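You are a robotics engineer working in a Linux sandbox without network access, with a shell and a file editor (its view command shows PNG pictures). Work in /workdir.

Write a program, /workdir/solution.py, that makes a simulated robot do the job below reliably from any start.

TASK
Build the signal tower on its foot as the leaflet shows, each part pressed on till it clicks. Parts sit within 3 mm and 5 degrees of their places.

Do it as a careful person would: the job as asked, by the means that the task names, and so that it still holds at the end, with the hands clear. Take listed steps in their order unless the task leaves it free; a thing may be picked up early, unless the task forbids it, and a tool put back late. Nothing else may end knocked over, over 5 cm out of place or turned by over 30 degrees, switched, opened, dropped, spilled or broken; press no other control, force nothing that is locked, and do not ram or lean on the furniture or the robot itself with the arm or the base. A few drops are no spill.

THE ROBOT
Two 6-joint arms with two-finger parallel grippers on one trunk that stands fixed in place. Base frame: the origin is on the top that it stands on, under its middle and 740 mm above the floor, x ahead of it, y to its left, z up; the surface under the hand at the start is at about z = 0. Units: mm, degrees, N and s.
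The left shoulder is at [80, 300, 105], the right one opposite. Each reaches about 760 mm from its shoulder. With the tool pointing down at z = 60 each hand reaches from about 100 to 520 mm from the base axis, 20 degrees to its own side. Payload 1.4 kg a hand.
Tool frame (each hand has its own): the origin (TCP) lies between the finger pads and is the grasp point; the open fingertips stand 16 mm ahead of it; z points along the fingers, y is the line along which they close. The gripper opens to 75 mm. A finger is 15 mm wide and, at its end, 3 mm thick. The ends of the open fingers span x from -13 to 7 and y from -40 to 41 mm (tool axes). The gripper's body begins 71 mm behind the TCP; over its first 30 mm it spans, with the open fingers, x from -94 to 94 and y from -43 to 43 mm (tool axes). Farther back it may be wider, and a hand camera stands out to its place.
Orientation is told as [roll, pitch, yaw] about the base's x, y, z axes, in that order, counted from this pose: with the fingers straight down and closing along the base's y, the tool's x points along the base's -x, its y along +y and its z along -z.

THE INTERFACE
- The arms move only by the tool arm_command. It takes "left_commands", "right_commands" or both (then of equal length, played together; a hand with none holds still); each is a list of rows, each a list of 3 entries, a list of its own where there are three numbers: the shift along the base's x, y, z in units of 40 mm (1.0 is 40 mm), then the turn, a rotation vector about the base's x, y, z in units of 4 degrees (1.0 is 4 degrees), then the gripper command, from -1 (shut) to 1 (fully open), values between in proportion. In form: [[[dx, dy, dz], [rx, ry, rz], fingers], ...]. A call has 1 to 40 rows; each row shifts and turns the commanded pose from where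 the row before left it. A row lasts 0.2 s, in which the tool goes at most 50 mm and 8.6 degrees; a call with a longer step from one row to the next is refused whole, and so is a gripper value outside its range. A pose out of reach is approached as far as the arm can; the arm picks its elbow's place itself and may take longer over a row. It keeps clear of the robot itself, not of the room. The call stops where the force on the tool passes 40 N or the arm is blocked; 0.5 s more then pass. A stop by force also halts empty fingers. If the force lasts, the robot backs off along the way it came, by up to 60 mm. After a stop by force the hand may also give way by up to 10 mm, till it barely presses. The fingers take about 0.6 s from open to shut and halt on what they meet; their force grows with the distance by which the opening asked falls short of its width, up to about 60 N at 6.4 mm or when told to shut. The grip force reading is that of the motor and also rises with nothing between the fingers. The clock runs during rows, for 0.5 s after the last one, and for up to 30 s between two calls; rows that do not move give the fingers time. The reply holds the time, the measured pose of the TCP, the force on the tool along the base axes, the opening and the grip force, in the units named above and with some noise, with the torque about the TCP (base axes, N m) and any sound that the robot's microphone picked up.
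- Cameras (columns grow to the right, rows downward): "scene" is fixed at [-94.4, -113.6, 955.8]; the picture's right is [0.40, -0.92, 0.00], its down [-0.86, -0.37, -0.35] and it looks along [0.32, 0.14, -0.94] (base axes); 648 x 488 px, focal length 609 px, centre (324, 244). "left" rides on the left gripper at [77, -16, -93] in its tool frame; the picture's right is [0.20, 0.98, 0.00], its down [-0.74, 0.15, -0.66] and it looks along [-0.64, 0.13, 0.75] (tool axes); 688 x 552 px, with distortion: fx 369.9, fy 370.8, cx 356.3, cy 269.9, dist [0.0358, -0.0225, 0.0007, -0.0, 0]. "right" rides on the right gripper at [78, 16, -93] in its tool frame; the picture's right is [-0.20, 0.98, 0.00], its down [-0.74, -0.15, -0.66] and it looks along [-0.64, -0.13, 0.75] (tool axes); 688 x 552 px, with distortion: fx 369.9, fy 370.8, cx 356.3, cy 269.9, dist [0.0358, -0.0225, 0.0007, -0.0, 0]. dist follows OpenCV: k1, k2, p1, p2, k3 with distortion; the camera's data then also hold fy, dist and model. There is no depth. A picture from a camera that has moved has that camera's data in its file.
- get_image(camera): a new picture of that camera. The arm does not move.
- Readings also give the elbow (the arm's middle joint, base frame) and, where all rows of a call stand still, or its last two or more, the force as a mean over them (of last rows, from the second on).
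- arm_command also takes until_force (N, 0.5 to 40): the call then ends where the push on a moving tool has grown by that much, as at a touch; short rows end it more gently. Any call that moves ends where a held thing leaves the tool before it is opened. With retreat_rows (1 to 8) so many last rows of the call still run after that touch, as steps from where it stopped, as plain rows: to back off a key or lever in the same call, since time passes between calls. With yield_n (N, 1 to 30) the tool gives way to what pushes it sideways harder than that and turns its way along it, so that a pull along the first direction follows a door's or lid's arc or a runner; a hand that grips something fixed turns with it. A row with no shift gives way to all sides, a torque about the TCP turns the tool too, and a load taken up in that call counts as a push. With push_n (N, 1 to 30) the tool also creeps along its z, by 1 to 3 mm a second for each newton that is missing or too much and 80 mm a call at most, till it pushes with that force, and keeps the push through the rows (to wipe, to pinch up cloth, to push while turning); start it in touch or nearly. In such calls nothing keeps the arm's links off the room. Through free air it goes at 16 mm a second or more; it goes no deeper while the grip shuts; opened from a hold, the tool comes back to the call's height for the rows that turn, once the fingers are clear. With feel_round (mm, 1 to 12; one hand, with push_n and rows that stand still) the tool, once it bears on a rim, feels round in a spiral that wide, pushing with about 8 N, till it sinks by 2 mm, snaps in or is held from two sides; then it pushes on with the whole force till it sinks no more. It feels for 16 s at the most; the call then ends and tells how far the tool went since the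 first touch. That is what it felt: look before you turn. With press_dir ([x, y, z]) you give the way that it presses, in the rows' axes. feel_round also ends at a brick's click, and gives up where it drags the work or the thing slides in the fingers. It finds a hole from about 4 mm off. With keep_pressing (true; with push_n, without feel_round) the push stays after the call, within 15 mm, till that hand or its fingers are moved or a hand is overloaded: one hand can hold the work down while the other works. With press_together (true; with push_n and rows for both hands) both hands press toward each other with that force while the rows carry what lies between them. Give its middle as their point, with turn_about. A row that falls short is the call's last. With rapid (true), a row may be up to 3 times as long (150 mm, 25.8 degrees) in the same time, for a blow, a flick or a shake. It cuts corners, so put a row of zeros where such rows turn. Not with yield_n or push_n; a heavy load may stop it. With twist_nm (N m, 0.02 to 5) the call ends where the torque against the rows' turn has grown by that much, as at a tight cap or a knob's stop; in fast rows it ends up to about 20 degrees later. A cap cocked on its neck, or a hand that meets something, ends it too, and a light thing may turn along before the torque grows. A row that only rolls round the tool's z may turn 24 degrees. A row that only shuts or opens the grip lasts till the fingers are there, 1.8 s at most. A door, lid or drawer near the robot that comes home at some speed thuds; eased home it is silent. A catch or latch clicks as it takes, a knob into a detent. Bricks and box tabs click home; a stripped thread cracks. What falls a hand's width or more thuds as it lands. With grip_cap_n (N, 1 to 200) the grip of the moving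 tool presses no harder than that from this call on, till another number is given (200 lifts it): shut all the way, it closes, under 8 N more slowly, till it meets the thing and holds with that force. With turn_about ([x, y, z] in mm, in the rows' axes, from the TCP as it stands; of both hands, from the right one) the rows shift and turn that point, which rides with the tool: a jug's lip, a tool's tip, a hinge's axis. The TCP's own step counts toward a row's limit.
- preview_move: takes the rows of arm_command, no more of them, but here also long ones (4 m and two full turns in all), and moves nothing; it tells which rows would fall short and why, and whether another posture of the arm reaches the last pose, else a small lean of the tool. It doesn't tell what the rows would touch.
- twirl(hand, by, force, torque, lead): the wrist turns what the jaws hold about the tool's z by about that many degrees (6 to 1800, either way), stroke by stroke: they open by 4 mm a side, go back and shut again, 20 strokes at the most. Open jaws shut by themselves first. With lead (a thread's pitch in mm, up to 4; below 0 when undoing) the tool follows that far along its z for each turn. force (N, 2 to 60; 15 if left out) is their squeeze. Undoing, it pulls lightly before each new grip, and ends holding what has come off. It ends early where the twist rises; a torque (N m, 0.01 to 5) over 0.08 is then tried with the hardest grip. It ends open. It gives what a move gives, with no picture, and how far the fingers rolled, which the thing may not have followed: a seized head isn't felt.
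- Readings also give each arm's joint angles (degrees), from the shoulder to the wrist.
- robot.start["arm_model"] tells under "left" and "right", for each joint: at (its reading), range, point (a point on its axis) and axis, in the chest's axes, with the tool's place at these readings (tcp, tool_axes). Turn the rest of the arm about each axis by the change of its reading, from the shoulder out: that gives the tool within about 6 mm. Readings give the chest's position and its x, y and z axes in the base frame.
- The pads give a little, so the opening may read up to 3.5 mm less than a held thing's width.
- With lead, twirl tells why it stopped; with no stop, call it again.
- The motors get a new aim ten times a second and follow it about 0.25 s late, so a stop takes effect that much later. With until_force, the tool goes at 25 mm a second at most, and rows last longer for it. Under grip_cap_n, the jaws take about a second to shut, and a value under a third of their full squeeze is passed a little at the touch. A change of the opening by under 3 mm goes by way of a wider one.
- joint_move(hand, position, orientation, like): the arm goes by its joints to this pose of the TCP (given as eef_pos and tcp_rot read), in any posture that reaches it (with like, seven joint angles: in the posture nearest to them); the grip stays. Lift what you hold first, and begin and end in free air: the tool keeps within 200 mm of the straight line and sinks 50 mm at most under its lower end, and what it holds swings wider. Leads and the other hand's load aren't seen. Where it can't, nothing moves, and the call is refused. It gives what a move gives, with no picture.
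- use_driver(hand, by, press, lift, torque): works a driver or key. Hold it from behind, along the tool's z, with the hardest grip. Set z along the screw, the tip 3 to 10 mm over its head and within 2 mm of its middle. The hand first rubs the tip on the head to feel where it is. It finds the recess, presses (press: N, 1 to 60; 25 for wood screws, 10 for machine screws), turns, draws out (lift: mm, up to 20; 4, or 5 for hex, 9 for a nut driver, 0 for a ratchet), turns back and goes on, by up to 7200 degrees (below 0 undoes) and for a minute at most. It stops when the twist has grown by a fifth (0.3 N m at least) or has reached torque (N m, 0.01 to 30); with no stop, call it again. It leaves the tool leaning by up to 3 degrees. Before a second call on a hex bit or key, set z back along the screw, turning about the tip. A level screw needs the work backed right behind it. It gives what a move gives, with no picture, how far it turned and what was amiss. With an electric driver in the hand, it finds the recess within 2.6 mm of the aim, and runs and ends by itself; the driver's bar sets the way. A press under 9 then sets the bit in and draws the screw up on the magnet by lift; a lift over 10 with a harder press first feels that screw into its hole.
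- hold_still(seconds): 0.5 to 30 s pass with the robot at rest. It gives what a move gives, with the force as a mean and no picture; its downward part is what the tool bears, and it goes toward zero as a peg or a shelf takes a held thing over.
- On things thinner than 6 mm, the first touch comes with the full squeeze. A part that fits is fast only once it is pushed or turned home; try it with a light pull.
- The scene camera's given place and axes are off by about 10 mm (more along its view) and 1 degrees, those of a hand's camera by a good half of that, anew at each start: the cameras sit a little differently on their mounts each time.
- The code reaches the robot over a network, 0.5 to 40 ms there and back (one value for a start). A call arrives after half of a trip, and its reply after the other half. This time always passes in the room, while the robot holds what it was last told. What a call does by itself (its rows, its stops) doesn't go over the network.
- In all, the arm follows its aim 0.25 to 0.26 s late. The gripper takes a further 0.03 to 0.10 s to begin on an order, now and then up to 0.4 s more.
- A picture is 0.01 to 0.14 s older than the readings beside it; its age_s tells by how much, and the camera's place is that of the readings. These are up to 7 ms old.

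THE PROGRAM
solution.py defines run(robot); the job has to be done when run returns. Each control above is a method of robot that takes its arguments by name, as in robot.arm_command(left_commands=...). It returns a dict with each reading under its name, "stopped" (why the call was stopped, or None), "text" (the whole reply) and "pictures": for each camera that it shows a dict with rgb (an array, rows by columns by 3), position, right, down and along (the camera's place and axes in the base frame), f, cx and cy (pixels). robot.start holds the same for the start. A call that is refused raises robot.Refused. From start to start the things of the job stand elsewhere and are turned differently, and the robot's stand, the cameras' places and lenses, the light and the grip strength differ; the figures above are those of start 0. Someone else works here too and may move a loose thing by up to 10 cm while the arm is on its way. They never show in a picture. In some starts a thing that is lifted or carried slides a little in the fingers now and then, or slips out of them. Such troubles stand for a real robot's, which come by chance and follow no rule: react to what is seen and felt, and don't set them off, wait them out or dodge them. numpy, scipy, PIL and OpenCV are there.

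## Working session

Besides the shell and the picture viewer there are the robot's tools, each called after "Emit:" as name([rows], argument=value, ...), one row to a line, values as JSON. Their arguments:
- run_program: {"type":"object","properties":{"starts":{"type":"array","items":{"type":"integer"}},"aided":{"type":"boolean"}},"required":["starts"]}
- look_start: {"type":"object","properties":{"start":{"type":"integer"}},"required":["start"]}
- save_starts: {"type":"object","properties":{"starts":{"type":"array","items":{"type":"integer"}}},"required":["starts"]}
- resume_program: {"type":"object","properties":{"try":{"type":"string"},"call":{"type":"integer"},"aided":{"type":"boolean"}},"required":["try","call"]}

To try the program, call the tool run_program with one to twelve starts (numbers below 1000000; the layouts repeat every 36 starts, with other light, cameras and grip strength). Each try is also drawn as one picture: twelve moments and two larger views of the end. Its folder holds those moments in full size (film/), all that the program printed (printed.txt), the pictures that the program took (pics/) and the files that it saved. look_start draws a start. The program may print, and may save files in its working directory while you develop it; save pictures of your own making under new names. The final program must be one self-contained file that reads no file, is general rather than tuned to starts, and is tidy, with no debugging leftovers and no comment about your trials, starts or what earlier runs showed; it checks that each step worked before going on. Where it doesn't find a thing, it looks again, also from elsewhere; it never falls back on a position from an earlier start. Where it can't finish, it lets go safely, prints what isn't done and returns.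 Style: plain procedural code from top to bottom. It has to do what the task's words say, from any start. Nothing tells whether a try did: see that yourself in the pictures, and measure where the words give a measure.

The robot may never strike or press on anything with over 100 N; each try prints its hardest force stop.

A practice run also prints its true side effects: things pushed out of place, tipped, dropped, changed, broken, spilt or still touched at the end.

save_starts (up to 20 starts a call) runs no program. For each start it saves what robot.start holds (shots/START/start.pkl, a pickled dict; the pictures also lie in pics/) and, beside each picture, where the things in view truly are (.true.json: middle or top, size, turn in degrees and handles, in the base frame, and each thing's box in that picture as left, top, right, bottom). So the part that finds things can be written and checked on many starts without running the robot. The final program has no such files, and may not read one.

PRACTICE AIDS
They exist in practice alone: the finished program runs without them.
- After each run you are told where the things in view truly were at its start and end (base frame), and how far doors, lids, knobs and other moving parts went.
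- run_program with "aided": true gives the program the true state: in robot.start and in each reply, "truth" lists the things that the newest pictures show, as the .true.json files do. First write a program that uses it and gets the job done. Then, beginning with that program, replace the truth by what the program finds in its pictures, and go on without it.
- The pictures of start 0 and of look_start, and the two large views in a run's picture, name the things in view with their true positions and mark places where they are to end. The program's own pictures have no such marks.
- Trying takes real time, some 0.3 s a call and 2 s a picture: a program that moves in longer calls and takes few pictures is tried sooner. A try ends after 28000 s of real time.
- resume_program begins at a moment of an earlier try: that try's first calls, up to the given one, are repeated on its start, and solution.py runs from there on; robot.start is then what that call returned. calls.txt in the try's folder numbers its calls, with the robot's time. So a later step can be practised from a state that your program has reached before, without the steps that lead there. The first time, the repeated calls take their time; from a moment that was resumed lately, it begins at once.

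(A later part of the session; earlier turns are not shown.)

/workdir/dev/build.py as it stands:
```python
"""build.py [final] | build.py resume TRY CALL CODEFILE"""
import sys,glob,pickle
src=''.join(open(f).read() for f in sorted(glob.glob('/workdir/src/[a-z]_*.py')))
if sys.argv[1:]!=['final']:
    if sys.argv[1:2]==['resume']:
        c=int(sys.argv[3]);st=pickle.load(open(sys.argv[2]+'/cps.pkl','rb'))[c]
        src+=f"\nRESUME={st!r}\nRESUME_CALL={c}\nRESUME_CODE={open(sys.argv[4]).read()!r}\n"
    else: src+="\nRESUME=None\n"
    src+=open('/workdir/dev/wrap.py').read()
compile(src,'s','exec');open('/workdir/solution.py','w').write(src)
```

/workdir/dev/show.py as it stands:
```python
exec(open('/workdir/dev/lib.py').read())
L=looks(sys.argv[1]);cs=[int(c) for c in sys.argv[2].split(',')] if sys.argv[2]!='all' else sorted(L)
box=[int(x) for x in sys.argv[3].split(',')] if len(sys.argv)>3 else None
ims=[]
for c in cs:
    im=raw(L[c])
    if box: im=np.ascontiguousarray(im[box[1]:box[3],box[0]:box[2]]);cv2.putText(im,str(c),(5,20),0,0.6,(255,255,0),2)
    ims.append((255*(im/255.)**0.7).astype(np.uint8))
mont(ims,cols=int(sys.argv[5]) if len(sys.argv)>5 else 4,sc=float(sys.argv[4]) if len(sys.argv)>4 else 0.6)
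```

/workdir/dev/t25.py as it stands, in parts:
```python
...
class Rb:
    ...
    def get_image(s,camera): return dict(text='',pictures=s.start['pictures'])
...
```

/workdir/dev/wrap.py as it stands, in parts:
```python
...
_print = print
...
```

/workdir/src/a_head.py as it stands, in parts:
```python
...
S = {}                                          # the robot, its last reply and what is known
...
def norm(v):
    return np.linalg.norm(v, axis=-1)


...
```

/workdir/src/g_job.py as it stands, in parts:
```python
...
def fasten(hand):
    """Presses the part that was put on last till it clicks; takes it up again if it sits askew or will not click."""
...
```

Emit:
run_program(starts=[156,148,162,180,202,203,205,206,214,215,204,200])

```text
start 156: the program ran to its end; ended at 389 s after 324 calls; force stops 0; side effects: none; picture: runs/042_start156/film.png
truly, at the start (base frame, mm): black terminal base middle [185.0, 224.0, 15.0], turned -148.0 degrees; green lamp unit middle [137.0, -241.0, 19.0], turned 2.0 degrees; green lens middle [-1.0, 141.0, 19.0], turned 143.0 degrees; yellow lamp unit middle [279.0, 221.0, 19.0], turned -100.0 degrees; yellow lens middle [350.0, -174.0, 19.0], turned 56.0 degrees; red lamp unit middle [118.0, -34.0, 19.0], turned 70.0 degrees; red lens middle [261.0, -203.0, 19.0], turned -89.0 degrees; grey buzzer middle [104.0, -120.0, 14.0], turned 159.0 degrees; white top cap middle [280.0, 83.0, 9.0], turned -134.0 degrees; orange finger pin middle [270.0, 355.0, 24.0], turned -90.0 degrees; orange finger pin middle [270.0, 395.0, 24.0], turned -90.0 degrees; leaflet middle [528.0, -24.0, 133.0], turned -87.0 degrees; leaflet middle [499.0, 620.0, 133.0], turned -90.0 degrees
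truly, at the end (base frame, mm): black terminal base middle [230.0, -80.0, 41.0], turned 152.0 degrees; green lamp unit middle [230.0, -80.0, 69.0], turned -59.0 degrees; green lens middle [230.0, -80.0, 81.0], turned -125.0 degrees; yellow lamp unit middle [230.0, -80.0, 113.0], turned -162.0 degrees; yellow lens middle [230.0, -80.0, 125.0], turned 86.0 degrees; red lamp unit middle [230.0, -80.0, 158.0], turned 114.0 degrees; red lens middle [230.0, -80.0, 169.0], turned -135.0 degrees; grey buzzer middle [230.0, -80.0, 196.0], turned -152.0 degrees; white top cap middle [230.0, -80.0, 213.0], turned -156.0 degrees; orange finger pin middle [270.0, 355.0, 24.0], turned -90.0 degrees; orange finger pin middle [270.0, 395.0, 24.0], turned -90.0 degrees; orange finger pin middle [270.0, 435.0, 24.0], turned -90.0 degrees; brass air fitting middle [175.0, 412.0, 20.0], turned -90.0 degrees; orange finger pin middle [270.0, 475.0, 24.0], turned -90.0 degrees; brass air fitting middle [175.0, 458.0, 20.0], turned -90.0 degrees; leaflet middle [499.0, 620.0, 133.0], turned -90.0 degrees
[202] heard: snap, pop
[321] heard: pop
the tower is built, and every joint has clicked
END built 9 snaps 11 pops 2 calls 324 pics 97 real 1041 cpu 75

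start 148: the program ran to its end; ended at 372 s after 329 calls; force stops 0; side effects: none; picture: runs/042_start148/film.png
truly, at the start (base frame, mm): black terminal base middle [412.0, -47.0, 15.0], turned 58.0 degrees; green lamp unit middle [308.0, -236.0, 19.0], turned -33.0 degrees; green lens middle [201.0, 42.0, 19.0], turned -45.0 degrees; yellow lamp unit middle [305.0, 74.0, 19.0], turned -89.0 degrees; yellow lens middle [156.0, -53.0, 19.0], turned -90.0 degrees; red lamp unit middle [267.0, -36.0, 19.0], turned 96.0 degrees; red lens middle [136.0, -223.0, 19.0], turned -160.0 degrees; grey buzzer middle [332.0, -361.0, 14.0], turned 169.0 degrees; white top cap middle [341.0, 178.0, 9.0], turned 144.0 degrees; orange finger pin middle [320.0, 305.0, 24.0], turned -90.0 degrees; orange finger pin middle [320.0, 385.0, 24.0], turned -90.0 degrees; orange finger pin middle [320.0, 425.0, 24.0], turned -90.0 degrees; leaflet middle [580.0, -152.0, 133.0], turned -88.0 degrees; leaflet middle [549.0, 570.0, 133.0], turned -90.0 degrees
truly, at the end (base frame, mm): black terminal base middle [280.0, -130.0, 41.0], turned 40.0 degrees; green lamp unit middle [280.0, -130.0, 69.0], turned -10.0 degrees; green lens middle [280.0, -130.0, 81.0], turned -75.0 degrees; yellow lamp unit middle [280.0, -130.0, 113.0], turned -111.0 degrees; yellow lens middle [280.0, -130.0, 125.0], turned -122.0 degrees; red lamp unit middle [280.0, -130.0, 158.0], turned 106.0 degrees; red lens middle [280.0, -130.0, 169.0], turned 148.0 degrees; grey buzzer middle [280.0, -130.0, 196.0], turned -140.0 degrees; white top cap middle [280.0, -130.0, 213.0], turned 121.0 degrees; orange finger pin middle [320.0, 305.0, 24.0], turned -90.0 degrees; leaflet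 middle [580.0, -152.0, 133.0], turned -88.0 degrees
[219] heard: snap, pop
the tower is built, and every joint has clicked
END built 9 snaps 10 pops 1 calls 329 pics 105 real 1017 cpu 73

start 162: the program ran to its end; ended at 253 s after 66 calls; force stops 0; side effects: none; picture: runs/042_start162/film.png
truly, at the start (base frame, mm): black terminal base middle [244.0, 297.0, 15.0], turned 28.0 degrees; green lamp unit middle [-18.0, -177.0, 19.0], turned 78.0 degrees; green lens middle [170.0, 77.0, 19.0], turned 74.0 degrees; yellow lamp unit middle [390.0, 209.0, 19.0], turned 143.0 degrees; yellow lens middle [293.0, 24.0, 19.0], turned 149.0 degrees; red lamp unit middle [88.0, 75.0, 19.0], turned 104.0 degrees; red lens middle [288.0, -196.0, 19.0], turned -24.0 degrees; grey buzzer middle [162.0, -249.0, 14.0], turned 152.0 degrees; white top cap middle [163.0, -143.0, 9.0], turned -23.0 degrees; leaflet middle [454.0, -107.0, 133.0], turned -86.0 degrees; orange finger pin middle [220.0, 485.0, 24.0], turned -90.0 degrees; orange finger pin middle [220.0, 525.0, 24.0], turned -90.0 degrees; brass air fitting middle [125.0, 462.0, 20.0], turned -90.0 degrees; brass air fitting middle [125.0, 508.0, 20.0], turned -90.0 degrees; leaflet middle [449.0, 670.0, 133.0], turned -90.0 degrees
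truly, at the end (base frame, mm): black terminal base middle [244.0, 297.0, 15.0], turned 28.0 degrees; green lamp unit middle [-18.0, -177.0, 19.0], turned 78.0 degrees; green lens middle [170.0, 77.0, 19.0], turned 74.0 degrees; yellow lamp unit middle [390.0, 209.0, 19.0], turned 143.0 degrees; yellow lens middle [293.0, 24.0, 19.0], turned 149.0 degrees; red lamp unit middle [88.0, 75.0, 19.0], turned 104.0 degrees; red lens middle [288.0, -196.0, 19.0], turned -24.0 degrees; grey buzzer middle [162.0, -249.0, 14.0], turned 152.0 degrees; white top cap middle [163.0, -143.0, 9.0], turned -23.0 degrees; orange finger pin middle [220.0, 405.0, 24.0], turned -90.0 degrees; orange finger pin middle [220.0, 485.0, 24.0], turned -90.0 degrees; brass air fitting middle [125.0, 462.0, 20.0], turned -90.0 degrees; leaflet middle [454.0, -107.0, 133.0], turned -86.0 degrees; leaflet middle [449.0, 670.0, 133.0], turned -90.0 degrees
the right arm has no clear way
the right arm has no clear way
the right arm has no clear way
the right arm has no clear way
the right arm has no clear way
the right arm has no clear way
the right arm has no clear way
the right arm has no clear way
the right arm has no clear way
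the right arm has no clear way
the right arm has no clear way
the right arm has no clear way
the right arm has no clear way
the right arm has no clear way
the right arm has no clear way
the right arm has no clear way
the right arm has no clear way
the right arm has no clear way
the right arm has no clear way
the right arm has no clear way
the right arm has no clear way
the right arm has no clear way
the right arm has no clear way
the right arm has no clear way
the right arm has no clear way
the right arm has no clear way
not done: the black base is not on the tower; the green lamp is not on the tower; the green lens is not on the tower; the yellow lamp is not on the tower; the yellow lens is not on the tower; the red lamp is not on the tower; the red lens is not on the tower; the grey buzzer is not on the tower; the white cap is not on the tower
END built 0 snaps 0 pops 0 calls 66 pics 34 real 652 cpu 207

start 180: the program ran to its end; ended at 408 s after 324 calls; force stops 0; side effects: none; picture: runs/042_start180/film.png
truly, at the start (base frame, mm): black terminal base middle [314.0, 103.0, 15.0], turned 6.0 degrees; green lamp unit middle [34.0, -101.0, 19.0], turned -60.0 degrees; green lens middle [271.0, 300.0, 19.0], turned -11.0 degrees; yellow lamp unit middle [98.0, 41.0, 19.0], turned 122.0 degrees; yellow lens middle [270.0, 189.0, 19.0], turned 150.0 degrees; red lamp unit middle [168.0, -102.0, 19.0], turned 132.0 degrees; red lens middle [240.0, -188.0, 19.0], turned 45.0 degrees; grey buzzer middle [355.0, -85.0, 14.0], turned -179.0 degrees; white top cap middle [115.0, 165.0, 9.0], turned 162.0 degrees; leaflet middle [523.0, -130.0, 133.0], turned -88.0 degrees; orange finger pin middle [270.0, 525.0, 24.0], turned -90.0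 degrees; brass air fitting middle [175.0, 462.0, 20.0], turned -90.0 degrees; brass air fitting middle [175.0, 508.0, 20.0], turned -90.0 degrees; leaflet middle [499.0, 670.0, 133.0], turned -90.0 degrees
truly, at the end (base frame, mm): black terminal base middle [230.0, -30.0, 41.0], turned -19.0 degrees; green lamp unit middle [230.0, -30.0, 69.0], turned 1.0 degrees; green lens middle [230.0, -30.0, 81.0], turned -103.0 degrees; yellow lamp unit middle [230.0, -30.0, 113.0], turned 139.0 degrees; yellow lens middle [230.0, -30.0, 125.0], turned 139.0 degrees; red lamp unit middle [230.0, -30.0, 158.0], turned 54.0 degrees; red lens middle [230.0, -30.0, 169.0], turned 23.0 degrees; grey buzzer middle [230.0, -30.0, 196.0], turned -155.0 degrees; white top cap middle [230.0, -30.0, 213.0], turned 120.0 degrees; orange finger pin middle [270.0, 405.0, 24.0], turned -90.0 degrees; orange finger pin middle [270.0, 445.0, 24.0], turned -90.0 degrees; orange finger pin middle [270.0, 485.0, 24.0], turned -90.0 degrees; brass air fitting middle [175.0, 462.0, 20.0], turned -90.0 degrees; orange finger pin middle [270.0, 525.0, 24.0], turned -90.0 degrees; leaflet middle [523.0, -130.0, 133.0], turned -88.0 degrees; leaflet middle [499.0, 670.0, 133.0], turned -90.0 degrees
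the yellow lamp is not where it was
[153] heard: pop
the tower is built, and every joint has clicked
END built 9 snaps 10 pops 1 calls 324 pics 107 real 1062 cpu 78

start 202: the program ran to its end; ended at 393 s after 319 calls; force stops 0; side effects: none; picture: runs/042_start202/film.png
truly, at the start (base frame, mm): black terminal base middle [331.0, 123.0, 15.0], turned -178.0 degrees; green lamp unit middle [187.0, -315.0, 19.0], turned 170.0 degrees; green lens middle [151.0, -173.0, 19.0], turned 75.0 degrees; yellow lamp unit middle [104.0, 93.0, 19.0], turned 71.0 degrees; yellow lens middle [396.0, 46.0, 19.0], turned -106.0 degrees; red lamp unit middle [60.0, -105.0, 19.0], turned 93.0 degrees; red lens middle [383.0, -197.0, 19.0], turned -131.0 degrees; grey buzzer middle [291.0, -321.0, 14.0], turned 165.0 degrees; white top cap middle [296.0, -26.0, 9.0], turned -40.0 degrees; orange finger pin middle [320.0, 305.0, 24.0], turned -90.0 degrees; orange finger pin middle [320.0, 345.0, 24.0], turned -90.0 degrees; orange finger pin middle [320.0, 385.0, 24.0], turned -90.0 degrees; orange finger pin middle [320.0, 425.0, 24.0], turned -90.0 degrees; brass air fitting middle [225.0, 362.0, 20.0], turned -90.0 degrees; leaflet middle [570.0, -158.0, 133.0], turned -85.0 degrees; leaflet middle [549.0, 570.0, 133.0], turned -90.0 degrees
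truly, at the end (base frame, mm): black terminal base middle [280.0, -130.0, 41.0], turned 162.0 degrees; green lamp unit middle [280.0, -130.0, 69.0], turned -103.0 degrees; green lens middle [280.0, -130.0, 81.0], turned 92.0 degrees; yellow lamp unit middle [280.0, -130.0, 113.0], turned 10.0 degrees; yellow lens middle [280.0, -130.0, 125.0], turned -100.0 degrees; red lamp unit middle [280.0, -130.0, 158.0], turned -2.0 degrees; red lens middle [280.0, -130.0, 169.0], turned 176.0 degrees; grey buzzer middle [280.0, -130.0, 196.0], turned -139.0 degrees; white top cap middle [280.0, -130.0, 213.0], turned -20.0 degrees; brass air fitting middle [225.0, 362.0, 20.0], turned -90.0 degrees; orange finger pin middle [320.0, 385.0, 24.0], turned -90.0 degrees; orange finger pin middle [320.0, 345.0, 24.0], turned -90.0 degrees; orange finger pin middle [320.0, 425.0, 24.0], turned -90.0 degrees; orange finger pin middle [320.0, 305.0, 24.0], turned -90.0 degrees; leaflet middle [570.0, -158.0, 133.0], turned -85.0 degrees
[224] heard: pop
[268] heard: thud stopped in row 12 (right hand): the held thing left the tool; the commanded pose is now the measured one
the white cap slipped out of the fingers
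the tower is built, and every joint has clicked
END built 9 snaps 10 pops 1 calls 319 pics 103 real 1025 cpu 74

start 203: the program ran to its end; ended at 354 s after 300 calls; force stops 0; side effects: none; picture: runs/042_start203/film.png
truly, at the start (base frame, mm): black terminal base middle [227.0, -53.0, 15.0], turned 82.0 degrees; green lamp unit middle [169.0, -258.0, 19.0], turned 92.0 degrees; green lens middle [278.0, 63.0, 19.0], turned -22.0 degrees; yellow lamp unit middle [99.0, 164.0, 19.0], turned -121.0 degrees; yellow lens middle [297.0, -338.0, 19.0], turned 152.0 degrees; red lamp unit middle [368.0, -28.0, 19.0], turned -78.0 degrees; red lens middle [124.0, -79.0, 19.0], turned 111.0 degrees; grey buzzer middle [294.0, -261.0, 14.0], turned 93.0 degrees; white top cap middle [169.0, -165.0, 9.0], turned 18.0 degrees; orange finger pin middle [320.0, 305.0, 24.0], turned -90.0 degrees; orange finger pin middle [320.0, 345.0, 24.0], turned -90.0 degrees; orange finger pin middle [320.0, 385.0, 24.0], turned -90.0 degrees; orange finger pin middle [320.0, 425.0, 24.0], turned -90.0 degrees; leaflet middle [549.0, 570.0, 133.0], turned -90.0 degrees; leaflet middle [559.0, 0.0, 133.0], turned -91.0 degrees
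truly, at the end (base frame, mm): black terminal base middle [280.0, -130.0, 41.0], turned 84.0 degrees; green lamp unit middle [280.0, -130.0, 69.0], turned 63.0 degrees; green lens middle [280.0, -130.0, 81.0], turned -44.0 degrees; yellow lamp unit middle [280.0, -130.0, 113.0], turned 160.0 degrees; yellow lens middle [280.0, -130.0, 125.0], turned -100.0 degrees; red lamp unit middle [280.0, -130.0, 158.0], turned -53.0 degrees; red lens middle [280.0, -130.0, 169.0], turned 88.0 degrees; grey buzzer middle [280.0, -130.0, 196.0], turned 140.0 degrees; white top cap middle [280.0, -130.0, 213.0], turned 65.0 degrees; brass air fitting middle [225.0, 362.0, 20.0], turned -90.0 degrees; orange finger pin middle [320.0, 345.0, 24.0], turned -90.0 degrees; orange finger pin middle [320.0, 305.0, 24.0], turned -90.0 degrees; leaflet middle [559.0, 0.0, 133.0], turned -91.0 degrees
the tower is built, and every joint has clicked
END built 9 snaps 9 pops 0 calls 300 pics 100 real 980 cpu 79

start 205: the program ran to its end; ended at 431 s after 364 calls; force stops 0; side effects: none; picture: runs/042_start205/film.png
truly, at the start (base frame, mm): black terminal base middle [230.0, 88.0, 15.0], turned 4.0 degrees; green lamp unit middle [193.0, -374.0, 19.0], turned 12.0 degrees; green lens middle [174.0, -210.0, 19.0], turned 14.0 degrees; yellow lamp unit middle [30.0, 104.0, 19.0], turned 64.0 degrees; yellow lens middle [297.0, -279.0, 19.0], turned -82.0 degrees; red lamp unit middle [380.0, -240.0, 19.0], turned 66.0 degrees; red lens middle [334.0, 50.0, 19.0], turned 79.0 degrees; grey buzzer middle [378.0, -407.0, 14.0], turned 70.0 degrees; white top cap middle [372.0, -66.0, 9.0], turned -166.0 degrees; orange finger pin middle [320.0, 305.0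, 24.0], turned -90.0 degrees; orange finger pin middle [320.0, 345.0, 24.0], turned -90.0 degrees; orange finger pin middle [320.0, 385.0, 24.0], turned -90.0 degrees; orange finger pin middle [320.0, 425.0, 24.0], turned -90.0 degrees; leaflet middle [537.0, -126.0, 133.0], turned -92.0 degrees; leaflet middle [549.0, 570.0, 133.0], turned -90.0 degrees
truly, at the end (base frame, mm): black terminal base middle [280.0, -130.0, 41.0], turned -25.0 degrees; green lamp unit middle [280.0, -130.0, 69.0], turned 123.0 degrees; green lens middle [280.0, -130.0, 81.0], turned 25.0 degrees; yellow lamp unit middle [280.0, -130.0, 113.0], turned 108.0 degrees; yellow lens middle [280.0, -130.0, 125.0], turned -33.0 degrees; red lamp unit middle [280.0, -130.0, 158.0], turned 95.0 degrees; red lens middle [280.0, -130.0, 169.0], turned 64.0 degrees; grey buzzer middle [280.0, -130.0, 196.0], turned 129.0 degrees; white top cap middle [280.0, -130.0, 215.0], turned -135.0 degrees; orange finger pin middle [320.0, 345.0, 24.0], turned -90.0 degrees; orange finger pin middle [320.0, 305.0, 24.0], turned -90.0 degrees; leaflet middle [537.0, -126.0, 133.0], turned -92.0 degrees; leaflet middle [549.0, 570.0, 133.0], turned -90.0 degrees
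[169] heard: snap, pop
the tower is built, and every joint has clicked
END built 9 snaps 10 pops 1 calls 364 pics 114 real 1116 cpu 84

start 206: the program ran to its end; ended at 433 s after 357 calls; force stops 0; side effects: none; picture: runs/042_start206/film.png
truly, at the start (base frame, mm): black terminal base middle [374.0, 41.0, 15.0], turned -31.0 degrees; green lamp unit middle [170.0, -306.0, 19.0], turned 18.0 degrees; green lens middle [172.0, 150.0, 19.0], turned 136.0 degrees; yellow lamp unit middle [211.0, -92.0, 19.0], turned 96.0 degrees; yellow lens middle [367.0, -157.0, 19.0], turned 179.0 degrees; red lamp unit middle [256.0, 7.0, 19.0], turned -65.0 degrees; red lens middle [176.0, -214.0, 19.0], turned 134.0 degrees; grey buzzer middle [358.0, -260.0, 14.0], turned 100.0 degrees; white top cap middle [174.0, 21.0, 9.0], turned 3.0 degrees; orange finger pin middle [320.0, 305.0, 24.0], turned -90.0 degrees; leaflet middle [529.0, -263.0, 133.0], turned -87.0 degrees; orange finger pin middle [320.0, 345.0, 24.0], turned -90.0 degrees; orange finger pin middle [320.0, 385.0, 24.0], turned -90.0 degrees; orange finger pin middle [320.0, 425.0, 24.0], turned -90.0 degrees; brass air fitting middle [225.0, 362.0, 20.0], turned -90.0 degrees; leaflet middle [549.0, 570.0, 133.0], turned -90.0 degrees
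truly, at the end (base frame, mm): black terminal base middle [280.0, -130.0, 41.0], turned -50.0 degrees; green lamp unit middle [280.0, -130.0, 69.0], turned 74.0 degrees; green lens middle [280.0, -130.0, 81.0], turned 94.0 degrees; yellow lamp unit middle [280.0, -130.0, 113.0], turned 58.0 degrees; yellow lens middle [280.0, -130.0, 125.0], turned -93.0 degrees; red lamp unit middle [280.0, -130.0, 158.0], turned -57.0 degrees; red lens middle [280.0, -130.0, 169.0], turned 149.0 degrees; grey buzzer middle [280.0, -130.0, 196.0], turned 129.0 degrees; white top cap middle [280.0, -130.0, 213.0], turned -31.0 degrees; brass air fitting middle [225.0, 362.0, 20.0], turned -90.0 degrees; brass air fitting middle [225.0, 408.0, 20.0], turned -90.0 degrees; orange finger pin middle [320.0, 385.0, 24.0], turned -90.0 degrees; orange finger pin middle [320.0, 345.0, 24.0], turned -90.0 degrees; orange finger pin middle [320.0, 425.0, 24.0], turned -90.0 degrees; orange finger pin middle [320.0, 305.0, 24.0], turned -90.0 degrees; leaflet middle [529.0, -263.0, 133.0], turned -87.0 degrees
[170] heard: snap, pop
[338] left hand out of reach, approached as far as the arm can: row 1 (row 1: the arm would meet the other arm; short by 7.0 mm and 0.0 degrees)
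the left arm stopped: out of reach
the tower is built, and every joint has clicked
END built 9 snaps 10 pops 1 calls 357 pics 108 real 1094 cpu 85

start 214: the program ran to its end; ended at 398 s after 331 calls; force stops 0; side effects: none; picture: runs/042_start214/film.png
truly, at the start (base frame, mm): black terminal base middle [55.0, 475.0, 15.0], turned 61.0 degrees; green lamp unit middle [135.0, 17.0, 19.0], turned -35.0 degrees; green lens middle [203.0, 222.0, 19.0], turned -157.0 degrees; yellow lamp unit middle [174.0, 337.0, 19.0], turned -22.0 degrees; yellow lens middle [333.0, 36.0, 19.0], turned -2.0 degrees; red lamp unit middle [214.0, -62.0, 19.0], turned -78.0 degrees; red lens middle [167.0, -172.0, 19.0], turned 40.0 degrees; grey buzzer middle [353.0, 157.0, 14.0], turned 68.0 degrees; white top cap middle [348.0, 249.0, 9.0], turned -22.0 degrees; leaflet middle [526.0, 172.0, 133.0], turned -84.0 degrees; orange finger pin middle [270.0, 555.0, 24.0], turned -90.0 degrees; orange finger pin middle [270.0, 595.0, 24.0], turned -90.0 degrees; orange finger pin middle [270.0, 635.0, 24.0], turned -90.0 degrees; brass air fitting middle [175.0, 612.0, 20.0], turned -90.0 degrees; orange finger pin middle [270.0, 675.0, 24.0], turned -90.0 degrees; brass air fitting middle [175.0, 658.0, 20.0], turned -90.0 degrees
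truly, at the end (base frame, mm): black terminal base middle [230.0, 120.0, 41.0], turned -123.0 degrees; green lamp unit middle [230.0, 120.0, 69.0], turned 10.0 degrees; green lens middle [230.0, 120.0, 81.0], turned -114.0 degrees; yellow lamp unit middle [230.0, 120.0, 113.0], turned -24.0 degrees; yellow lens middle [230.0, 120.0, 125.0], turned -50.0 degrees; red lamp unit middle [230.0, 120.0, 158.0], turned -57.0 degrees; red lens middle [230.0, 120.0, 169.0], turned 72.0 degrees; grey buzzer middle [230.0, 120.0, 196.0], turned 93.0 degrees; white top cap middle [230.0, 120.0, 213.0], turned -57.0 degrees; brass air fitting middle [175.0, 612.0, 20.0], turned -90.0 degrees; orange finger pin middle [270.0, 635.0, 24.0], turned -90.0 degrees; brass air fitting middle [175.0, 658.0, 20.0], turned -90.0 degrees; leaflet middle [526.0, 172.0, 133.0], turned -84.0 degrees; orange finger pin middle [270.0, 675.0, 24.0], turned -90.0 degrees
the black base has been moved
[303] heard: snap, pop, pop
[327] heard: snap, pop
the tower is built, and every joint has clicked
END built 9 snaps 12 pops 3 calls 331 pics 108 real 1088 cpu 88

start 215: the program ran to its end; ended at 1020 s after 906 calls; force stops 0; side effects: none; picture: runs/042_start215/film.png
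truly, at the start (base frame, mm): black terminal base middle [274.0, -48.0, 15.0], turned 143.0 degrees; green lamp unit middle [108.0, -134.0, 19.0], turned 28.0 degrees; green lens middle [94.0, 54.0, 19.0], turned 104.0 degrees; yellow lamp unit middle [173.0, 326.0, 19.0], turned 70.0 degrees; yellow lens middle [185.0, 56.0, 19.0], turned -92.0 degrees; red lamp unit middle [308.0, 320.0, 19.0], turned 8.0 degrees; red lens middle [398.0, -127.0, 19.0], turned -48.0 degrees; grey buzzer middle [227.0, -204.0, 14.0], turned -159.0 degrees; white top cap middle [352.0, 217.0, 9.0], turned -111.0 degrees; orange finger pin middle [320.0, 505.0, 24.0], turned -90.0 degrees; leaflet middle [586.0, 90.0, 133.0], turned -90.0 degrees; brass air fitting middle [225.0, 562.0, 20.0], turned -90.0 degrees; brass air fitting middle [225.0, 608.0, 20.0], turned -90.0 degrees
truly, at the end (base frame, mm): black terminal base middle [280.0, 70.0, 41.0], turned 156.0 degrees; green lamp unit middle [280.0, 70.0, 69.0], turned 84.0 degrees; green lens middle [280.0, 70.0, 81.0], turned 96.0 degrees; yellow lamp unit middle [280.0, 70.0, 113.0], turned -166.0 degrees; yellow lens middle [280.0, 70.0, 125.0], turned -121.0 degrees; red lamp unit middle [280.0, 70.0, 158.0], turned -44.0 degrees; red lens middle [280.0, 70.0, 169.0], turned -31.0 degrees; grey buzzer middle [280.0, 70.0, 196.0], turned -167.0 degrees; white top cap middle [280.0, 70.0, 213.0], turned -161.0 degrees; orange finger pin middle [320.0, 505.0, 24.0], turned -90.0 degrees; orange finger pin middle [320.0, 545.0, 24.0], turned -90.0 degrees; brass air fitting middle [225.0, 562.0, 20.0], turned -90.0 degrees; brass air fitting middle [225.0, 608.0, 20.0], turned -90.0 degrees; orange finger pin middle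 [320.0, 625.0, 24.0], turned -90.0 degrees; leaflet middle [586.0, 90.0, 133.0], turned -90.0 degrees
the green lens is not where it was
[248] heard: pop, pop, pop, pop
[252] heard: snap, snap
the red lens did not sit right
[379] heard: pop
[402] heard: pop
[414] heard: pop, pop
[457] heard: pop
[483] heard: pop
[529] heard: pop
[544] heard: pop
[567] heard: pop
[585] heard: pop
[599] heard: pop
[620] heard: pop
[641] heard: pop
[657] heard: pop
[746] heard: pop
[750] heard: snap, pop
[775] heard: pop
[812] heard: pop
the tower is built, and every joint has clicked
END built 9 snaps 31 pops 22 calls 906 pics 195 real 2226 cpu 163

start 204: the program ran to its end; ended at 276 s after 183 calls; force stops 0; side effects: none; picture: runs/042_start204/film.png
truly, at the start (base frame, mm): black terminal base middle [252.0, 230.0, 15.0], turned 3.0 degrees; green lamp unit middle [147.0, -86.0, 19.0], turned 48.0 degrees; green lens middle [352.0, 386.0, 19.0], turned 28.0 degrees; yellow lamp unit middle [153.0, 241.0, 19.0], turned 51.0 degrees; yellow lens middle [349.0, -132.0, 19.0], turned -138.0 degrees; red lamp unit middle [375.0, 293.0, 19.0], turned -11.0 degrees; red lens middle [224.0, -241.0, 19.0], turned 98.0 degrees; grey buzzer middle [269.0, -88.0, 14.0], turned 176.0 degrees; white top cap middle [153.0, 398.0, 9.0], turned 5.0 degrees; leaflet middle [560.0, 152.0, 133.0], turned -84.0 degrees; orange finger pin middle [320.0, 545.0, 24.0], turned -90.0 degrees; orange finger pin middle [320.0, 585.0, 24.0], turned -90.0 degrees; brass air fitting middle [225.0, 562.0, 20.0], turned -90.0 degrees
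truly, at the end (base frame, mm): black terminal base middle [280.0, 70.0, 41.0], turned -34.0 degrees; green lens middle [352.0, 386.0, 19.0], turned 28.0 degrees; yellow lamp unit middle [153.0, 241.0, 19.0], turned 51.0 degrees; yellow lens middle [349.0, -132.0, 19.0], turned -138.0 degrees; red lamp unit middle [375.0, 293.0, 19.0], turned -11.0 degrees; red lens middle [224.0, -241.0, 19.0], turned 98.0 degrees; grey buzzer middle [269.0, -88.0, 14.0], turned 176.0 degrees; white top cap middle [379.0, -37.0, 9.0], turned 106.0 degrees; brass air fitting middle [225.0, 562.0, 20.0], turned -90.0 degrees; brass air fitting middle [225.0, 608.0, 20.0], turned -90.0 degrees; leaflet middle [560.0, 152.0, 133.0], turned -84.0 degrees
from this posture; short by 6.0 mm and 0.0 degrees)
the right arm has no clear way
[139] right hand out of reach, approached as far as the arm can: row 1 (row 1: the arm can't take that pose from this posture; short by 6.0 mm and 0.0 degrees)
the right arm has no clear way
[142] right hand out of reach, approached as far as the arm can: row 2 (row 2: the arm can't take that pose from this posture; short by 9.0 mm and 0.0 degrees)
the right arm has no clear way
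[145] right hand out of reach, approached as far as the arm can: row 1 (row 1: the arm can't take that pose from this posture; short by 5.0 mm and 0.0 degrees)
the right arm has no clear way
[148] right hand out of reach, approached as far as the arm can: row 1 (row 1: the arm can't take that pose from this posture; short by 7.0 mm and 0.0 degrees)
the right arm has no clear way
[151] right hand out of reach, approached as far as the arm can: row 1 (row 1: the arm can't take that pose from this posture; short by 6.0 mm and 0.0 degrees)
the right arm has no clear way
[154] right hand out of reach, approached as far as the arm can: row 1 (row 1: the arm can't take that pose from this posture; short by 6.0 mm and 0.0 degrees)
the right arm has no clear way
[157] right hand out of reach, approached as far as the arm can: row 1 (row 1: the arm can't take that pose from this posture; short by 6.0 mm and 0.0 degrees)
the right arm has no clear way
[160] right hand out of reach, approached as far as the arm can: row 1 (row 1: the arm can't take that pose from this posture; short by 6.0 mm and 0.0 degrees)
the right arm has no clear way
[163] right hand out of reach, approached as far as the arm can: row 1 (row 1: the arm can't take that pose from this posture; short by 6.0 mm and 0.0 degrees)
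the right arm has no clear way
the right arm has no clear way
the right arm has no clear way
the right arm has no clear way
the right arm has no clear way
the right arm has no clear way
the right arm has no clear way
the right arm has no clear way
the right arm has no clear way
the right arm has no clear way
the right arm has no clear way
the right arm has no clear way
not done: the green lamp is not on the tower; the green lens is not on the tower; the yellow lamp is not on the tower; the yellow lens is not on the tower; the red lamp is not on the tower; the red lens is not on the tower; the grey buzzer is not on the tower; the white cap is not on the tower
END built 1 snaps 1 pops 0 calls 183 pics 75 real 688 cpu 113

start 200: the program ran to its end; ended at 477 s after 421 calls; force stops 0; side effects: none; picture: runs/042_start200/film.png
truly, at the start (base frame, mm): black terminal base middle [229.0, 83.0, 15.0], turned 98.0 degrees; green lamp unit middle [255.0, -315.0, 19.0], turned 160.0 degrees; green lens middle [354.0, 260.0, 19.0], turned -25.0 degrees; yellow lamp unit middle [196.0, 298.0, 19.0], turned -34.0 degrees; yellow lens middle [252.0, -133.0, 19.0], turned -162.0 degrees; red lamp unit middle [326.0, 79.0, 19.0], turned 108.0 degrees; red lens middle [139.0, -148.0, 19.0], turned 114.0 degrees; grey buzzer middle [377.0, -41.0, 14.0], turned 17.0 degrees; white top cap middle [172.0, -41.0, 9.0], turned 125.0 degrees; orange finger pin middle [320.0, 405.0, 24.0], turned -90.0 degrees; brass air fitting middle [225.0, 462.0, 20.0], turned -90.0 degrees; brass air fitting middle [225.0, 508.0, 20.0], turned -90.0 degrees; leaflet middle [536.0, 33.0, 133.0], turned -88.0 degrees; leaflet middle [549.0, 670.0, 133.0], turned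 -90.0 degrees
truly, at the end (base frame, mm): black terminal base middle [280.0, -30.0, 41.0], turned 92.0 degrees; green lamp unit middle [280.0, -30.0, 69.0], turned -117.0 degrees; green lens middle [280.0, -30.0, 81.0], turned -77.0 degrees; yellow lamp unit middle [280.0, -30.0, 113.0], turned -122.0 degrees; yellow lens middle [280.0, -30.0, 125.0], turned 176.0 degrees; red lamp unit middle [280.0, -30.0, 158.0], turned 134.0 degrees; red lens middle [280.0, -30.0, 169.0], turned 136.0 degrees; grey buzzer middle [280.0, -30.0, 196.0], turned 42.0 degrees; white top cap middle [280.0, -30.0, 213.0], turned 120.0 degrees; orange finger pin middle [320.0, 405.0, 24.0], turned -90.0 degrees; orange finger pin middle [320.0, 445.0, 24.0], turned -90.0 degrees; brass air fitting middle [225.0, 462.0, 20.0], turned -90.0 degrees; leaflet middle [549.0, 670.0, 133.0], turned -90.0 degrees; leaflet middle [536.0, 33.0, 133.0], turned -88.0 degrees
[273] heard: snap, pop, pop
[314] stopped in row 5 (right hand): the held thing left the tool; the commanded pose is now the measured one
the white cap slipped out of the fingers
[358] heard: snap, pop
[402] heard: snap, pop
[403] heard: snap, pop
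the tower is built, and every joint has clicked
END built 9 snaps 14 pops 5 calls 421 pics 118 real 1230 cpu 91
```

```bash
cd /workdir && grep -n "heard\|STEP built [5-9]\|REFASTEN\|PRESS" runs/042_start205/log.txt | grep -v PRINT | sed 's/.*\(\[[0-9]*\]\) *mv.* heard/\1 heard/; s/^[0-9]*://' | cut -c1-60 | tr '\n' ';'; echo; W=140 dev/lg 042_start205 300 364 'locate\|PRINT\|tower err\|STEP\|FASTEN\|pic\|PARK\|held' | tail -62
```

```text
[104] PRESS right [283.5,-134.5,57.7];[106] heard: snap;[134] PRESS right [283.6,-136.2,91.0];[137] heard: snap;[167] PRESS left [284.5,-135.9,100.2];[169] heard: snap, pop;[193] PRESS right [283.8,-136.0,132.9];[195] heard: snap;[222] STEP built 5 snaps 4 pops 1;[225] PRESS right [283.1,-136.1,144.8];[230] heard: snap;[232] STEP built 5 snaps 5 pops 1;[243] STEP built 5 snaps 5 pops 1;[250] STEP built 6 snaps 5 pops 1;[253] PRESS right [284.6,-136.2,177.3];[255] heard: snap;[257] STEP built 6 snaps 6 pops 1;[270] STEP built 6 snaps 6 pops 1;[280] STEP built 7 snaps 6 pops 1;[283] PRESS right [283.6,-136.1,189.1];[286] heard: snap;[288] STEP built 7 snaps 7 pops 1;[300] STEP built 7 snaps 7 pops 1;[307] STEP built 8 snaps 7 pops 1;[310] PRESS right [283.8,-136.3,210.7];[313] heard: snap;[315] STEP built 8 snaps 8 pops 1;[327] STEP built 8 snaps 8 pops 1;[337] STEP built 9 snaps 8 pops 1;[341] PRESS left [284.0,-136.2,222.2];[345] heard: snap;[347] STEP built 9 snaps 9 pops 1;[347] REFASTEN 0;[360] heard: snap;
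[307]    mv r 3 [0.0,0.0,0.0] > [278.9,-137.7,206.4] [2.1,-22.9,34.9] F [1.6,1.0,1.3] g 66.0
[307] SEE_TOP right 0
[308]    mv r 4 [2.0,3.0,26.9] > [282.4,-133.8,233.9] [2.1,-23.6,35.1] F [-1.9,-1.5,-1.8] g 66.0
[309]    mv r 3 [0.0,0.0,0.0] > [282.1,-133.7,234.0] [2.1,-23.4,35.1] F [0.4,0.8,1.1] g 0.0
[310] PRESS right [283.8,-136.3,210.7]
[311]    mv r 2 [-0.7,-0.9,-5.1] > [280.5,-135.1,228.3] [2.1,-23.0,35.1] F [3.1,1.2,2.1] g 0.0
[312]    mv r 2 [0.0,0.0,-3.4] > [281.3,-134.8,226.2] [2.1,-23.4,35.0] F [1.3,0.8,4.2] g 0.0
[312] PUSH right 26 7
[313]    mv r 3 [-3.0,-2.5,-1.9] > [280.4,-135.6,224.8] [2.1,-23.0,35.0] F [1.7,0.8,4.5] g 0.0 heard: snap
[314]    mv r 2 [3.0,2.5,0.4] > [281.6,-134.9,224.7] [2.1,-23.3,35.0] F [-1.8,-0.8,0.9] g 0.0
[315]    mv r 4 [0.0,0.0,12.0] > [282.2,-134.4,235.5] [2.1,-23.5,35.0] F [-1.4,-1.1,-2.4] g 0.0
[315] SEARCH ['white cap']
[316] PICK left white cap -94.6 35
[316] TRAVEL left [376.1,-71.8,68.0] -94.6 35
[317]    mv r 9 [-12.2,-165.6,-45.5] > [267.9,-299.5,190.8] [0.1,-19.3,0.4] F [-0.3,-0.6,0.7] g 0.0
[318]    mv l 21 [118.5,-437.4,-100.7] > [375.9,-63.4,88.9] [1.0,-35.8,-94.6] F [-4.3,3.8,-1.6] g 74.9
[319]   see_part white cap [375.6,-72.1,0.0] err [0.8,3.7,-3.8] bend [2.1,1.0,-1.3]
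[320]    mv l 3 [-0.3,-1.8,-44.7] > [374.9,-65.8,45.9] [3.1,-36.3,-96.6] F [1.0,0.5,1.5] g 74.9
[321]   see_part white cap [373.5,-72.6,0.0] err [0.8,3.7,-4.2] bend [2.2,1.3,-1.4]
[322]    mv l 2 [-1.4,0.0,-18.7] > [373.2,-65.4,27.1] [3.0,-36.2,-96.6] F [-0.6,0.2,1.7] g 74.9
[323]   see_part white cap [373.4,-74.9,0.0] err [0.8,3.7,-3.3] bend [2.4,1.0,-1.5]
[323] GRASP left white cap [373.4,-74.9,0.0]
[324]    mv l 1 [0.2,-2.7,-5.8] > [374.0,-68.5,21.0] [3.4,-36.1,-96.6] F [0.0,1.6,4.1] g 74.9
[325]    mv l 3 [0.0,0.0,0.0] > [372.9,-68.7,20.7] [3.2,-36.2,-96.3] F [-3.1,3.0,0.8] g 48.5
[326]    mv l 5 [0.0,0.0,68.0] > [373.8,-69.3,84.3] [3.2,-36.1,-96.3] F [2.1,-0.9,-1.5] g 48.5
[327] MOUNT left -62.8
[327] TRAVEL left [284.2,-136.0,238.5] -62.8 35.4
[328]    mv l 15 [-95.3,-60.9,170.8] > [278.5,-128.5,258.6] [3.9,-36.2,-64.9] F [-1.3,3.0,-2.6] g 48.5
[330]    mv l 3 [2.1,-3.8,-17.9] > [281.7,-132.8,238.5] [2.0,-36.1,-64.1] F [2.1,-2.8,1.7] g 48.5
[331]    mv l 2 [-0.7,0.4,1.6] > [281.4,-133.3,241.5] [2.1,-36.5,-64.1] F [0.2,1.2,-2.7] g 48.5
[333]    mv l 1 [-0.9,1.7,-6.5] > [279.4,-130.6,233.8] [2.0,-36.0,-64.1] F [1.4,-3.6,1.7] g 48.5
[334]    mv l 1 [0.8,-0.7,0.8] > [280.8,-132.0,237.3] [2.0,-36.6,-64.1] F [-1.4,3.3,-3.4] g 48.5
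[335]    mv l 2 [-0.2,0.3,-1.6] > [280.6,-131.1,234.1] [2.0,-36.1,-64.0] F [1.1,-2.9,2.0] g 48.5
[337]    mv l 3 [0.0,0.0,0.0] > [280.6,-131.5,232.8] [1.9,-36.1,-64.0] F [1.1,-4.0,2.2] g 65.5
[337] SEE_TOP left 0
[338]    mv l 3 [1.1,-1.1,20.9] > [281.7,-133.1,257.5] [1.9,-37.0,-64.0] F [-0.6,1.0,-0.2] g 65.5
[339]    mv l 2 [0.0,0.3,-2.7] > [281.7,-132.4,252.0] [1.9,-36.3,-63.9] F [-1.2,2.8,-1.5] g 65.5
[340]    mv l 3 [0.0,0.0,0.0] > [281.1,-132.6,250.8] [1.7,-36.2,-63.6] F [0.7,-2.0,1.2] g 0.0
[341] PRESS left [284.0,-136.2,222.2]
[342]    mv l 1 [0.1,-0.4,-0.8] > [281.6,-133.0,250.0] [1.7,-36.2,-63.6] F [1.3,-3.3,2.7] g 0.0
[343]    mv l 2 [0.0,0.0,-4.0] > [281.8,-133.2,247.0] [1.7,-36.6,-63.6] F [2.2,-3.8,2.8] g 0.0
[343] PUSH left 26 8
[344]    mv l 2 [-1.1,2.0,-1.9] > [280.9,-132.6,246.5] [1.7,-36.3,-63.7] F [-0.4,2.1,-1.4] g 0.0
[345]    mv l 2 [-1.1,2.0,-1.9] > [280.4,-132.3,246.3] [1.7,-36.1,-63.7] F [-0.3,0.8,2.1] g 0.0 heard: snap
[346]    mv l 3 [2.1,-4.0,2.3] > [281.5,-134.3,247.0] [1.7,-36.8,-63.7] F [2.3,-4.3,3.9] g 0.0
[347]    mv l 4 [0.0,0.0,12.0] > [281.3,-133.2,258.6] [1.7,-36.9,-63.7] F [-2.1,2.4,-1.3] g 0.0
[347] TRAVEL right [290.1,-190.7,94.0] -83.8 -53
[348]    mv l 22 [-24.0,505.0,-68.6] > [256.9,372.5,190.2] [0.3,-19.2,20.0] F [1.3,1.3,1.6] g 0.0
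[349]    mv r 19 [24.4,99.6,-87.9] > [291.6,-200.3,102.8] [0.1,55.0,-86.0] F [0.3,0.3,1.0] g 74.9
[351]    mv r 4 [-0.6,24.0,-18.7] > [291.0,-177.0,83.7] [-8.8,53.7,-93.4] F [-0.6,-1.5,1.7] g 74.9
[353]    mv r 5 [-4.4,28.2,-25.4] > [287.1,-149.0,57.7] [-8.8,53.3,-93.3] F [1.6,-1.1,0.5] g 74.9
[355]    mv r 1 [-1.6,5.6,-4.7] > [285.8,-143.9,53.0] [-8.9,53.3,-93.4] F [1.1,-1.8,-0.5] g 74.9
[356]    mv r 3 [0.0,0.0,0.0] > [285.0,-143.3,52.2] [-9.4,53.4,-93.7] F [-1.3,0.0,2.3] g 54.0
[357]    mv r 3 [0.0,0.0,0.0] > [285.4,-143.1,52.3] [-9.6,53.2,-93.8] F [1.2,-1.4,-0.1] g 48.5
[357] PUSH right 20 9
[358]    mv r 1 [-0.1,-0.7,-1.8] > [285.7,-143.6,52.2] [-9.5,53.2,-93.8] F [-0.7,0.3,1.3] g 48.5
[359]    mv r 1 [-0.1,-0.7,-1.8] > [286.0,-143.9,52.2] [-9.4,53.2,-93.8] F [-0.9,0.1,2.0] g 48.5
[360]    mv r 1 [-0.1,-0.7,-1.8] > [285.9,-143.6,52.1] [-9.1,53.3,-93.6] F [1.9,-1.0,2.3] g 48.5 heard: snap
[361]    mv r 3 [0.4,2.1,4.0] > [285.7,-143.2,52.4] [-9.3,53.3,-93.6] F [-2.8,-2.2,1.1] g 48.5
[362]    mv r 3 [0.0,0.0,0.0] > [285.2,-142.6,51.5] [-9.6,53.5,-94.0] F [1.7,-1.4,-0.2] g 74.6
[363]    mv r 10 [5.9,-54.7,50.0] > [292.6,-197.0,102.2] [-9.4,53.7,-94.3] F [-1.0,1.4,0.1] g 74.6
[364]    mv r 20 [-22.6,-103.0,87.8] > [270.9,-300.8,189.4] [-0.6,-20.4,-0.3] F [1.0,1.4,0.4] g 74.6
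```

```bash
cd /workdir && cat dev/rT.py; cat > dev/r22.py <<'E'
def T(tag):
    t=S['robot'].r.get_image(camera=S['hand'])
    _print(tag,[(x['name'][:9],x['centre'][2],x['foot_top_z'][0]) for x in t['truth'] if 'tilt' in x and norm(np.array(x['centre'][:2])-S['foot'][:2])<45][-4:], 'snaps',S['snaps'],'pops',S['pops'])
T('after first press')
for k in range(2):
    S['presses']=0
    fasten('left');T('pressed')
E
python3 dev/build.py resume runs/042_start205 347 dev/r22.py; grep -n "^34[0-9]\|^ *34[0-9]" runs/042_start205/calls.txt | cut -c1-200
```

```text
S['sounds']=0;hand=S['hand']
def T(txt=''):
    r=S['robot'].r.get_image(camera=hand);_D['calls']+=1
    t=sorted([(x['centre'][2],x['foot_top_z'][0],x['tilt'],x['centre'][:2]) for x in r['truth'] if 'tilt' in x and norm(np.array(x['centre'][:2])-S['foot'][:2])<45])
    _print(txt,'z',S['reply'][hand+'_eef_pos'][2],'F',_f(S['reply'][hand+'_force']),'clicks',S['clicks'],[int(x[1]) for x in t],t[0][2:],t[-1][2:])
340:340 395.3 s arm_command
341:341 395.3 s get_image
342:342 396.3 s arm_command
343:343 397.2 s arm_command
344:344 398.2 s arm_command
345:345 399.1 s arm_command
346:346 400.2 s arm_command
347:347 401.5 s arm_command
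348:348 406.6 s arm_command
349:349 411.0 s arm_command
```

Emit:
resume_program(try="042_start205", call=347, aided=true)

```text
start 205: the program ran to its end; ended at 450 s after 48 calls; force stops 0; side effects: none; picture: runs/043_start205/film.png
truly, at the start (base frame, mm): black terminal base middle [230.0, 88.0, 15.0], turned 4.0 degrees; green lamp unit middle [193.0, -374.0, 19.0], turned 12.0 degrees; green lens middle [174.0, -210.0, 19.0], turned 14.0 degrees; yellow lamp unit middle [30.0, 104.0, 19.0], turned 64.0 degrees; yellow lens middle [297.0, -279.0, 19.0], turned -82.0 degrees; red lamp unit middle [380.0, -240.0, 19.0], turned 66.0 degrees; red lens middle [334.0, 50.0, 19.0], turned 79.0 degrees; grey buzzer middle [378.0, -407.0, 14.0], turned 70.0 degrees; white top cap middle [372.0, -66.0, 9.0], turned -166.0 degrees; orange finger pin middle [320.0, 305.0, 24.0], turned -90.0 degrees; orange finger pin middle [320.0, 345.0, 24.0], turned -90.0 degrees; orange finger pin middle [320.0, 385.0, 24.0], turned -90.0 degrees; orange finger pin middle [320.0, 425.0, 24.0], turned -90.0 degrees; leaflet middle [537.0, -126.0, 133.0], turned -92.0 degrees; leaflet middle [549.0, 570.0, 133.0], turned -90.0 degrees
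truly, at the end (base frame, mm): black terminal base middle [280.0, -130.0, 41.0], turned -25.0 degrees; green lamp unit middle [280.0, -130.0, 69.0], turned 123.0 degrees; green lens middle [280.0, -130.0, 81.0], turned 25.0 degrees; yellow lamp unit middle [280.0, -130.0, 113.0], turned 108.0 degrees; yellow lens middle [280.0, -130.0, 125.0], turned -33.0 degrees; red lamp unit middle [280.0, -130.0, 158.0], turned 95.0 degrees; red lens middle [280.0, -130.0, 169.0], turned 64.0 degrees; grey buzzer middle [280.0, -130.0, 196.0], turned 129.0 degrees; white top cap middle [280.0, -130.0, 215.0], turned -135.0 degrees; leaflet middle [537.0, -126.0, 133.0], turned -92.0 degrees
after first press [('red lamp ', 158.0, 139.0), ('red lens', 169.0, 151.0), ('grey buzz', 196.0, 183.0), ('white top', 215.0, 206.0)] snaps 9 pops 1
pressed [('red lamp ', 158.0, 139.0), ('red lens', 169.0, 151.0), ('grey buzz', 196.0, 183.0), ('white top', 215.0, 206.0)] snaps 9 pops 1
pressed [('red lamp ', 158.0, 139.0), ('red lens', 169.0, 151.0), ('grey buzz', 196.0, 183.0), ('white top', 215.0, 206.0)] snaps 9 pops 1
END built 9 snaps 9 pops 1 calls 392 pics 2 real 105 cpu 1
```

```bash
cd /workdir && W=150 dev/lg 043_start205 347 372 'PRINT\|STEP\|FASTEN'; python3 dev/show.py 042_start205 336,341 170,150,520,450 2 2
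```

```text
[347] SEE_TOP left 0
[348]    mv l 1 [-0.4,1.3,-3.8] > [280.7,-132.4,252.6] [1.7,-36.2,-63.7] F [0.7,-0.8,-1.1] g 0.0
[349]    mv l 3 [0.0,0.0,0.0] > [280.7,-132.4,252.7] [1.7,-36.2,-63.7] F [0.4,-0.6,-0.9] g 0.0
[350]    pic left ('grey buzz', [280.0, -130.0, 196.0], 183.0, 0) ('white top', [280.0, -130.0, 215.0], 206.0, 0)
[350]   locate (12, 6.0) share 0.71 6.3 d [-0.3,-0.3,0.6] tilt [-1.0,0.6]
[350]   locate (8, 1.5) share 0.72 5.7 d [-0.3,0.1,0.5] tilt [0.1,0.1]
[350]   tower err [0.1,2.3,-8.6] bend [0.8,1.3,-0.4] 
[350] PRESS left [283.9,-136.2,222.1]
[351]    mv l 1 [0.2,-0.6,-2.3] > [280.7,-132.7,250.3] [1.7,-36.2,-63.7] F [1.9,-3.4,2.0] g 0.0
[352]    mv l 2 [0.0,0.0,-3.9] > [280.7,-133.0,247.1] [1.7,-36.3,-63.7] F [1.6,-3.5,2.7] g 0.0
[352] PUSH left 26 9
[353]    mv l 2 [-1.1,2.0,-1.9] > [280.8,-131.6,246.8] [1.7,-36.1,-63.7] F [2.2,-4.4,2.8] g 0.0
[354]    mv l 2 [-1.1,2.0,-1.9] > [279.8,-130.3,246.4] [1.7,-35.5,-63.7] F [-1.6,2.5,-2.1] g 0.0
[355]    mv l 2 [-1.1,2.0,-1.9] > [280.2,-130.1,246.1] [1.7,-35.8,-63.6] F [-0.5,-1.0,1.8] g 0.0
[356]    mv l 2 [-1.1,2.0,-1.9] > [279.5,-129.8,245.5] [1.7,-35.6,-63.7] F [-1.2,2.9,0.3] g 0.0
[357]    mv l 2 [-1.1,2.0,-1.9] > [279.3,-129.4,245.1] [1.7,-35.5,-63.7] F [-2.3,3.6,1.6] g 0.0
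[358]    mv l 2 [-1.1,2.0,-1.9] > [279.3,-129.6,245.1] [1.7,-35.6,-63.7] F [-0.2,-1.0,5.0] g 0.0
[359]    mv l 2 [-1.1,2.0,-1.9] > [279.6,-129.2,244.9] [1.7,-35.4,-63.6] F [1.1,-2.5,9.1] g 0.0
[360]    mv l 2 [-1.1,2.0,-1.9] > [279.8,-128.8,244.4] [1.6,-35.5,-63.6] F [-0.5,0.5,7.3] g 0.0
[361]    mv l 2 [-1.1,2.0,-1.9] > [280.0,-128.5,244.0] [1.6,-35.2,-63.6] F [-2.6,1.8,7.0] g 0.0
[362]    mv l 2 [-1.1,2.0,-1.9] > [279.6,-128.4,243.9] [1.6,-35.1,-63.6] F [0.0,-1.6,10.2] g 0.0
[363]    mv l 2 [-1.1,2.0,-1.9] > [279.2,-128.2,243.6] [1.6,-35.3,-63.6] F [0.9,-1.7,13.2] g 0.0
[364]    mv l 2 [-1.1,2.0,-1.9] > [278.4,-127.6,242.7] [1.6,-34.8,-63.7] F [-2.6,2.9,7.9] g 0.0
[365]    mv l 2 [-1.1,2.0,-1.9] > [278.6,-127.4,242.2] [1.6,-34.7,-63.6] F [-1.1,3.4,10.2] g 0.0
[366]    mv l 19 [13.8,-25.9,23.3] > [281.9,-135.1,246.8] [1.7,-37.2,-63.5] F [2.5,-4.0,4.1] g 0.0
[367]    mv l 4 [0.0,0.0,12.0] > [281.6,-133.6,257.7] [1.7,-36.9,-63.5] F [0.5,-1.3,0.7] g 0.0
[367] SEE_TOP left 0
[368]    mv l 1 [-1.1,1.9,-2.5] > [280.4,-130.9,252.8] [1.7,-36.3,-63.5] F [0.8,-3.8,1.8] g 0.0
[369]    mv l 3 [0.0,0.0,0.0] > [280.4,-130.8,252.5] [1.7,-36.3,-63.5] F [1.2,-3.5,2.0] g 0.0
[370]    pic left ('grey buzz', [280.0, -130.0, 196.0], 183.0, 0) ('white top', [280.0, -130.0, 215.0], 206.0, 0)
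[370]   locate (12, 6.0) share 0.74 6.4 d [0.1,-0.3,-0.2] tilt [-1.0,0.5]
[370]   locate (8, 1.5) share 0.69 5.8 d [0.1,0.1,-0.3] tilt [-0.0,-0.0]
[370]   tower err [0.1,2.2,-8.3] bend [0.9,1.3,-0.4] 
[370] PRESS left [284.0,-136.2,222.1]
[371]    mv l 1 [0.5,-2.1,-2.4] > [281.2,-132.7,252.8] [1.7,-36.5,-63.5] F [-1.7,2.9,-1.7] g 0.0
[372]    mv l 2 [-0.2,-0.1,-1.9] > [280.1,-133.4,248.8] [1.7,-36.2,-63.6] F [1.6,-3.8,3.1] g 0.0
```

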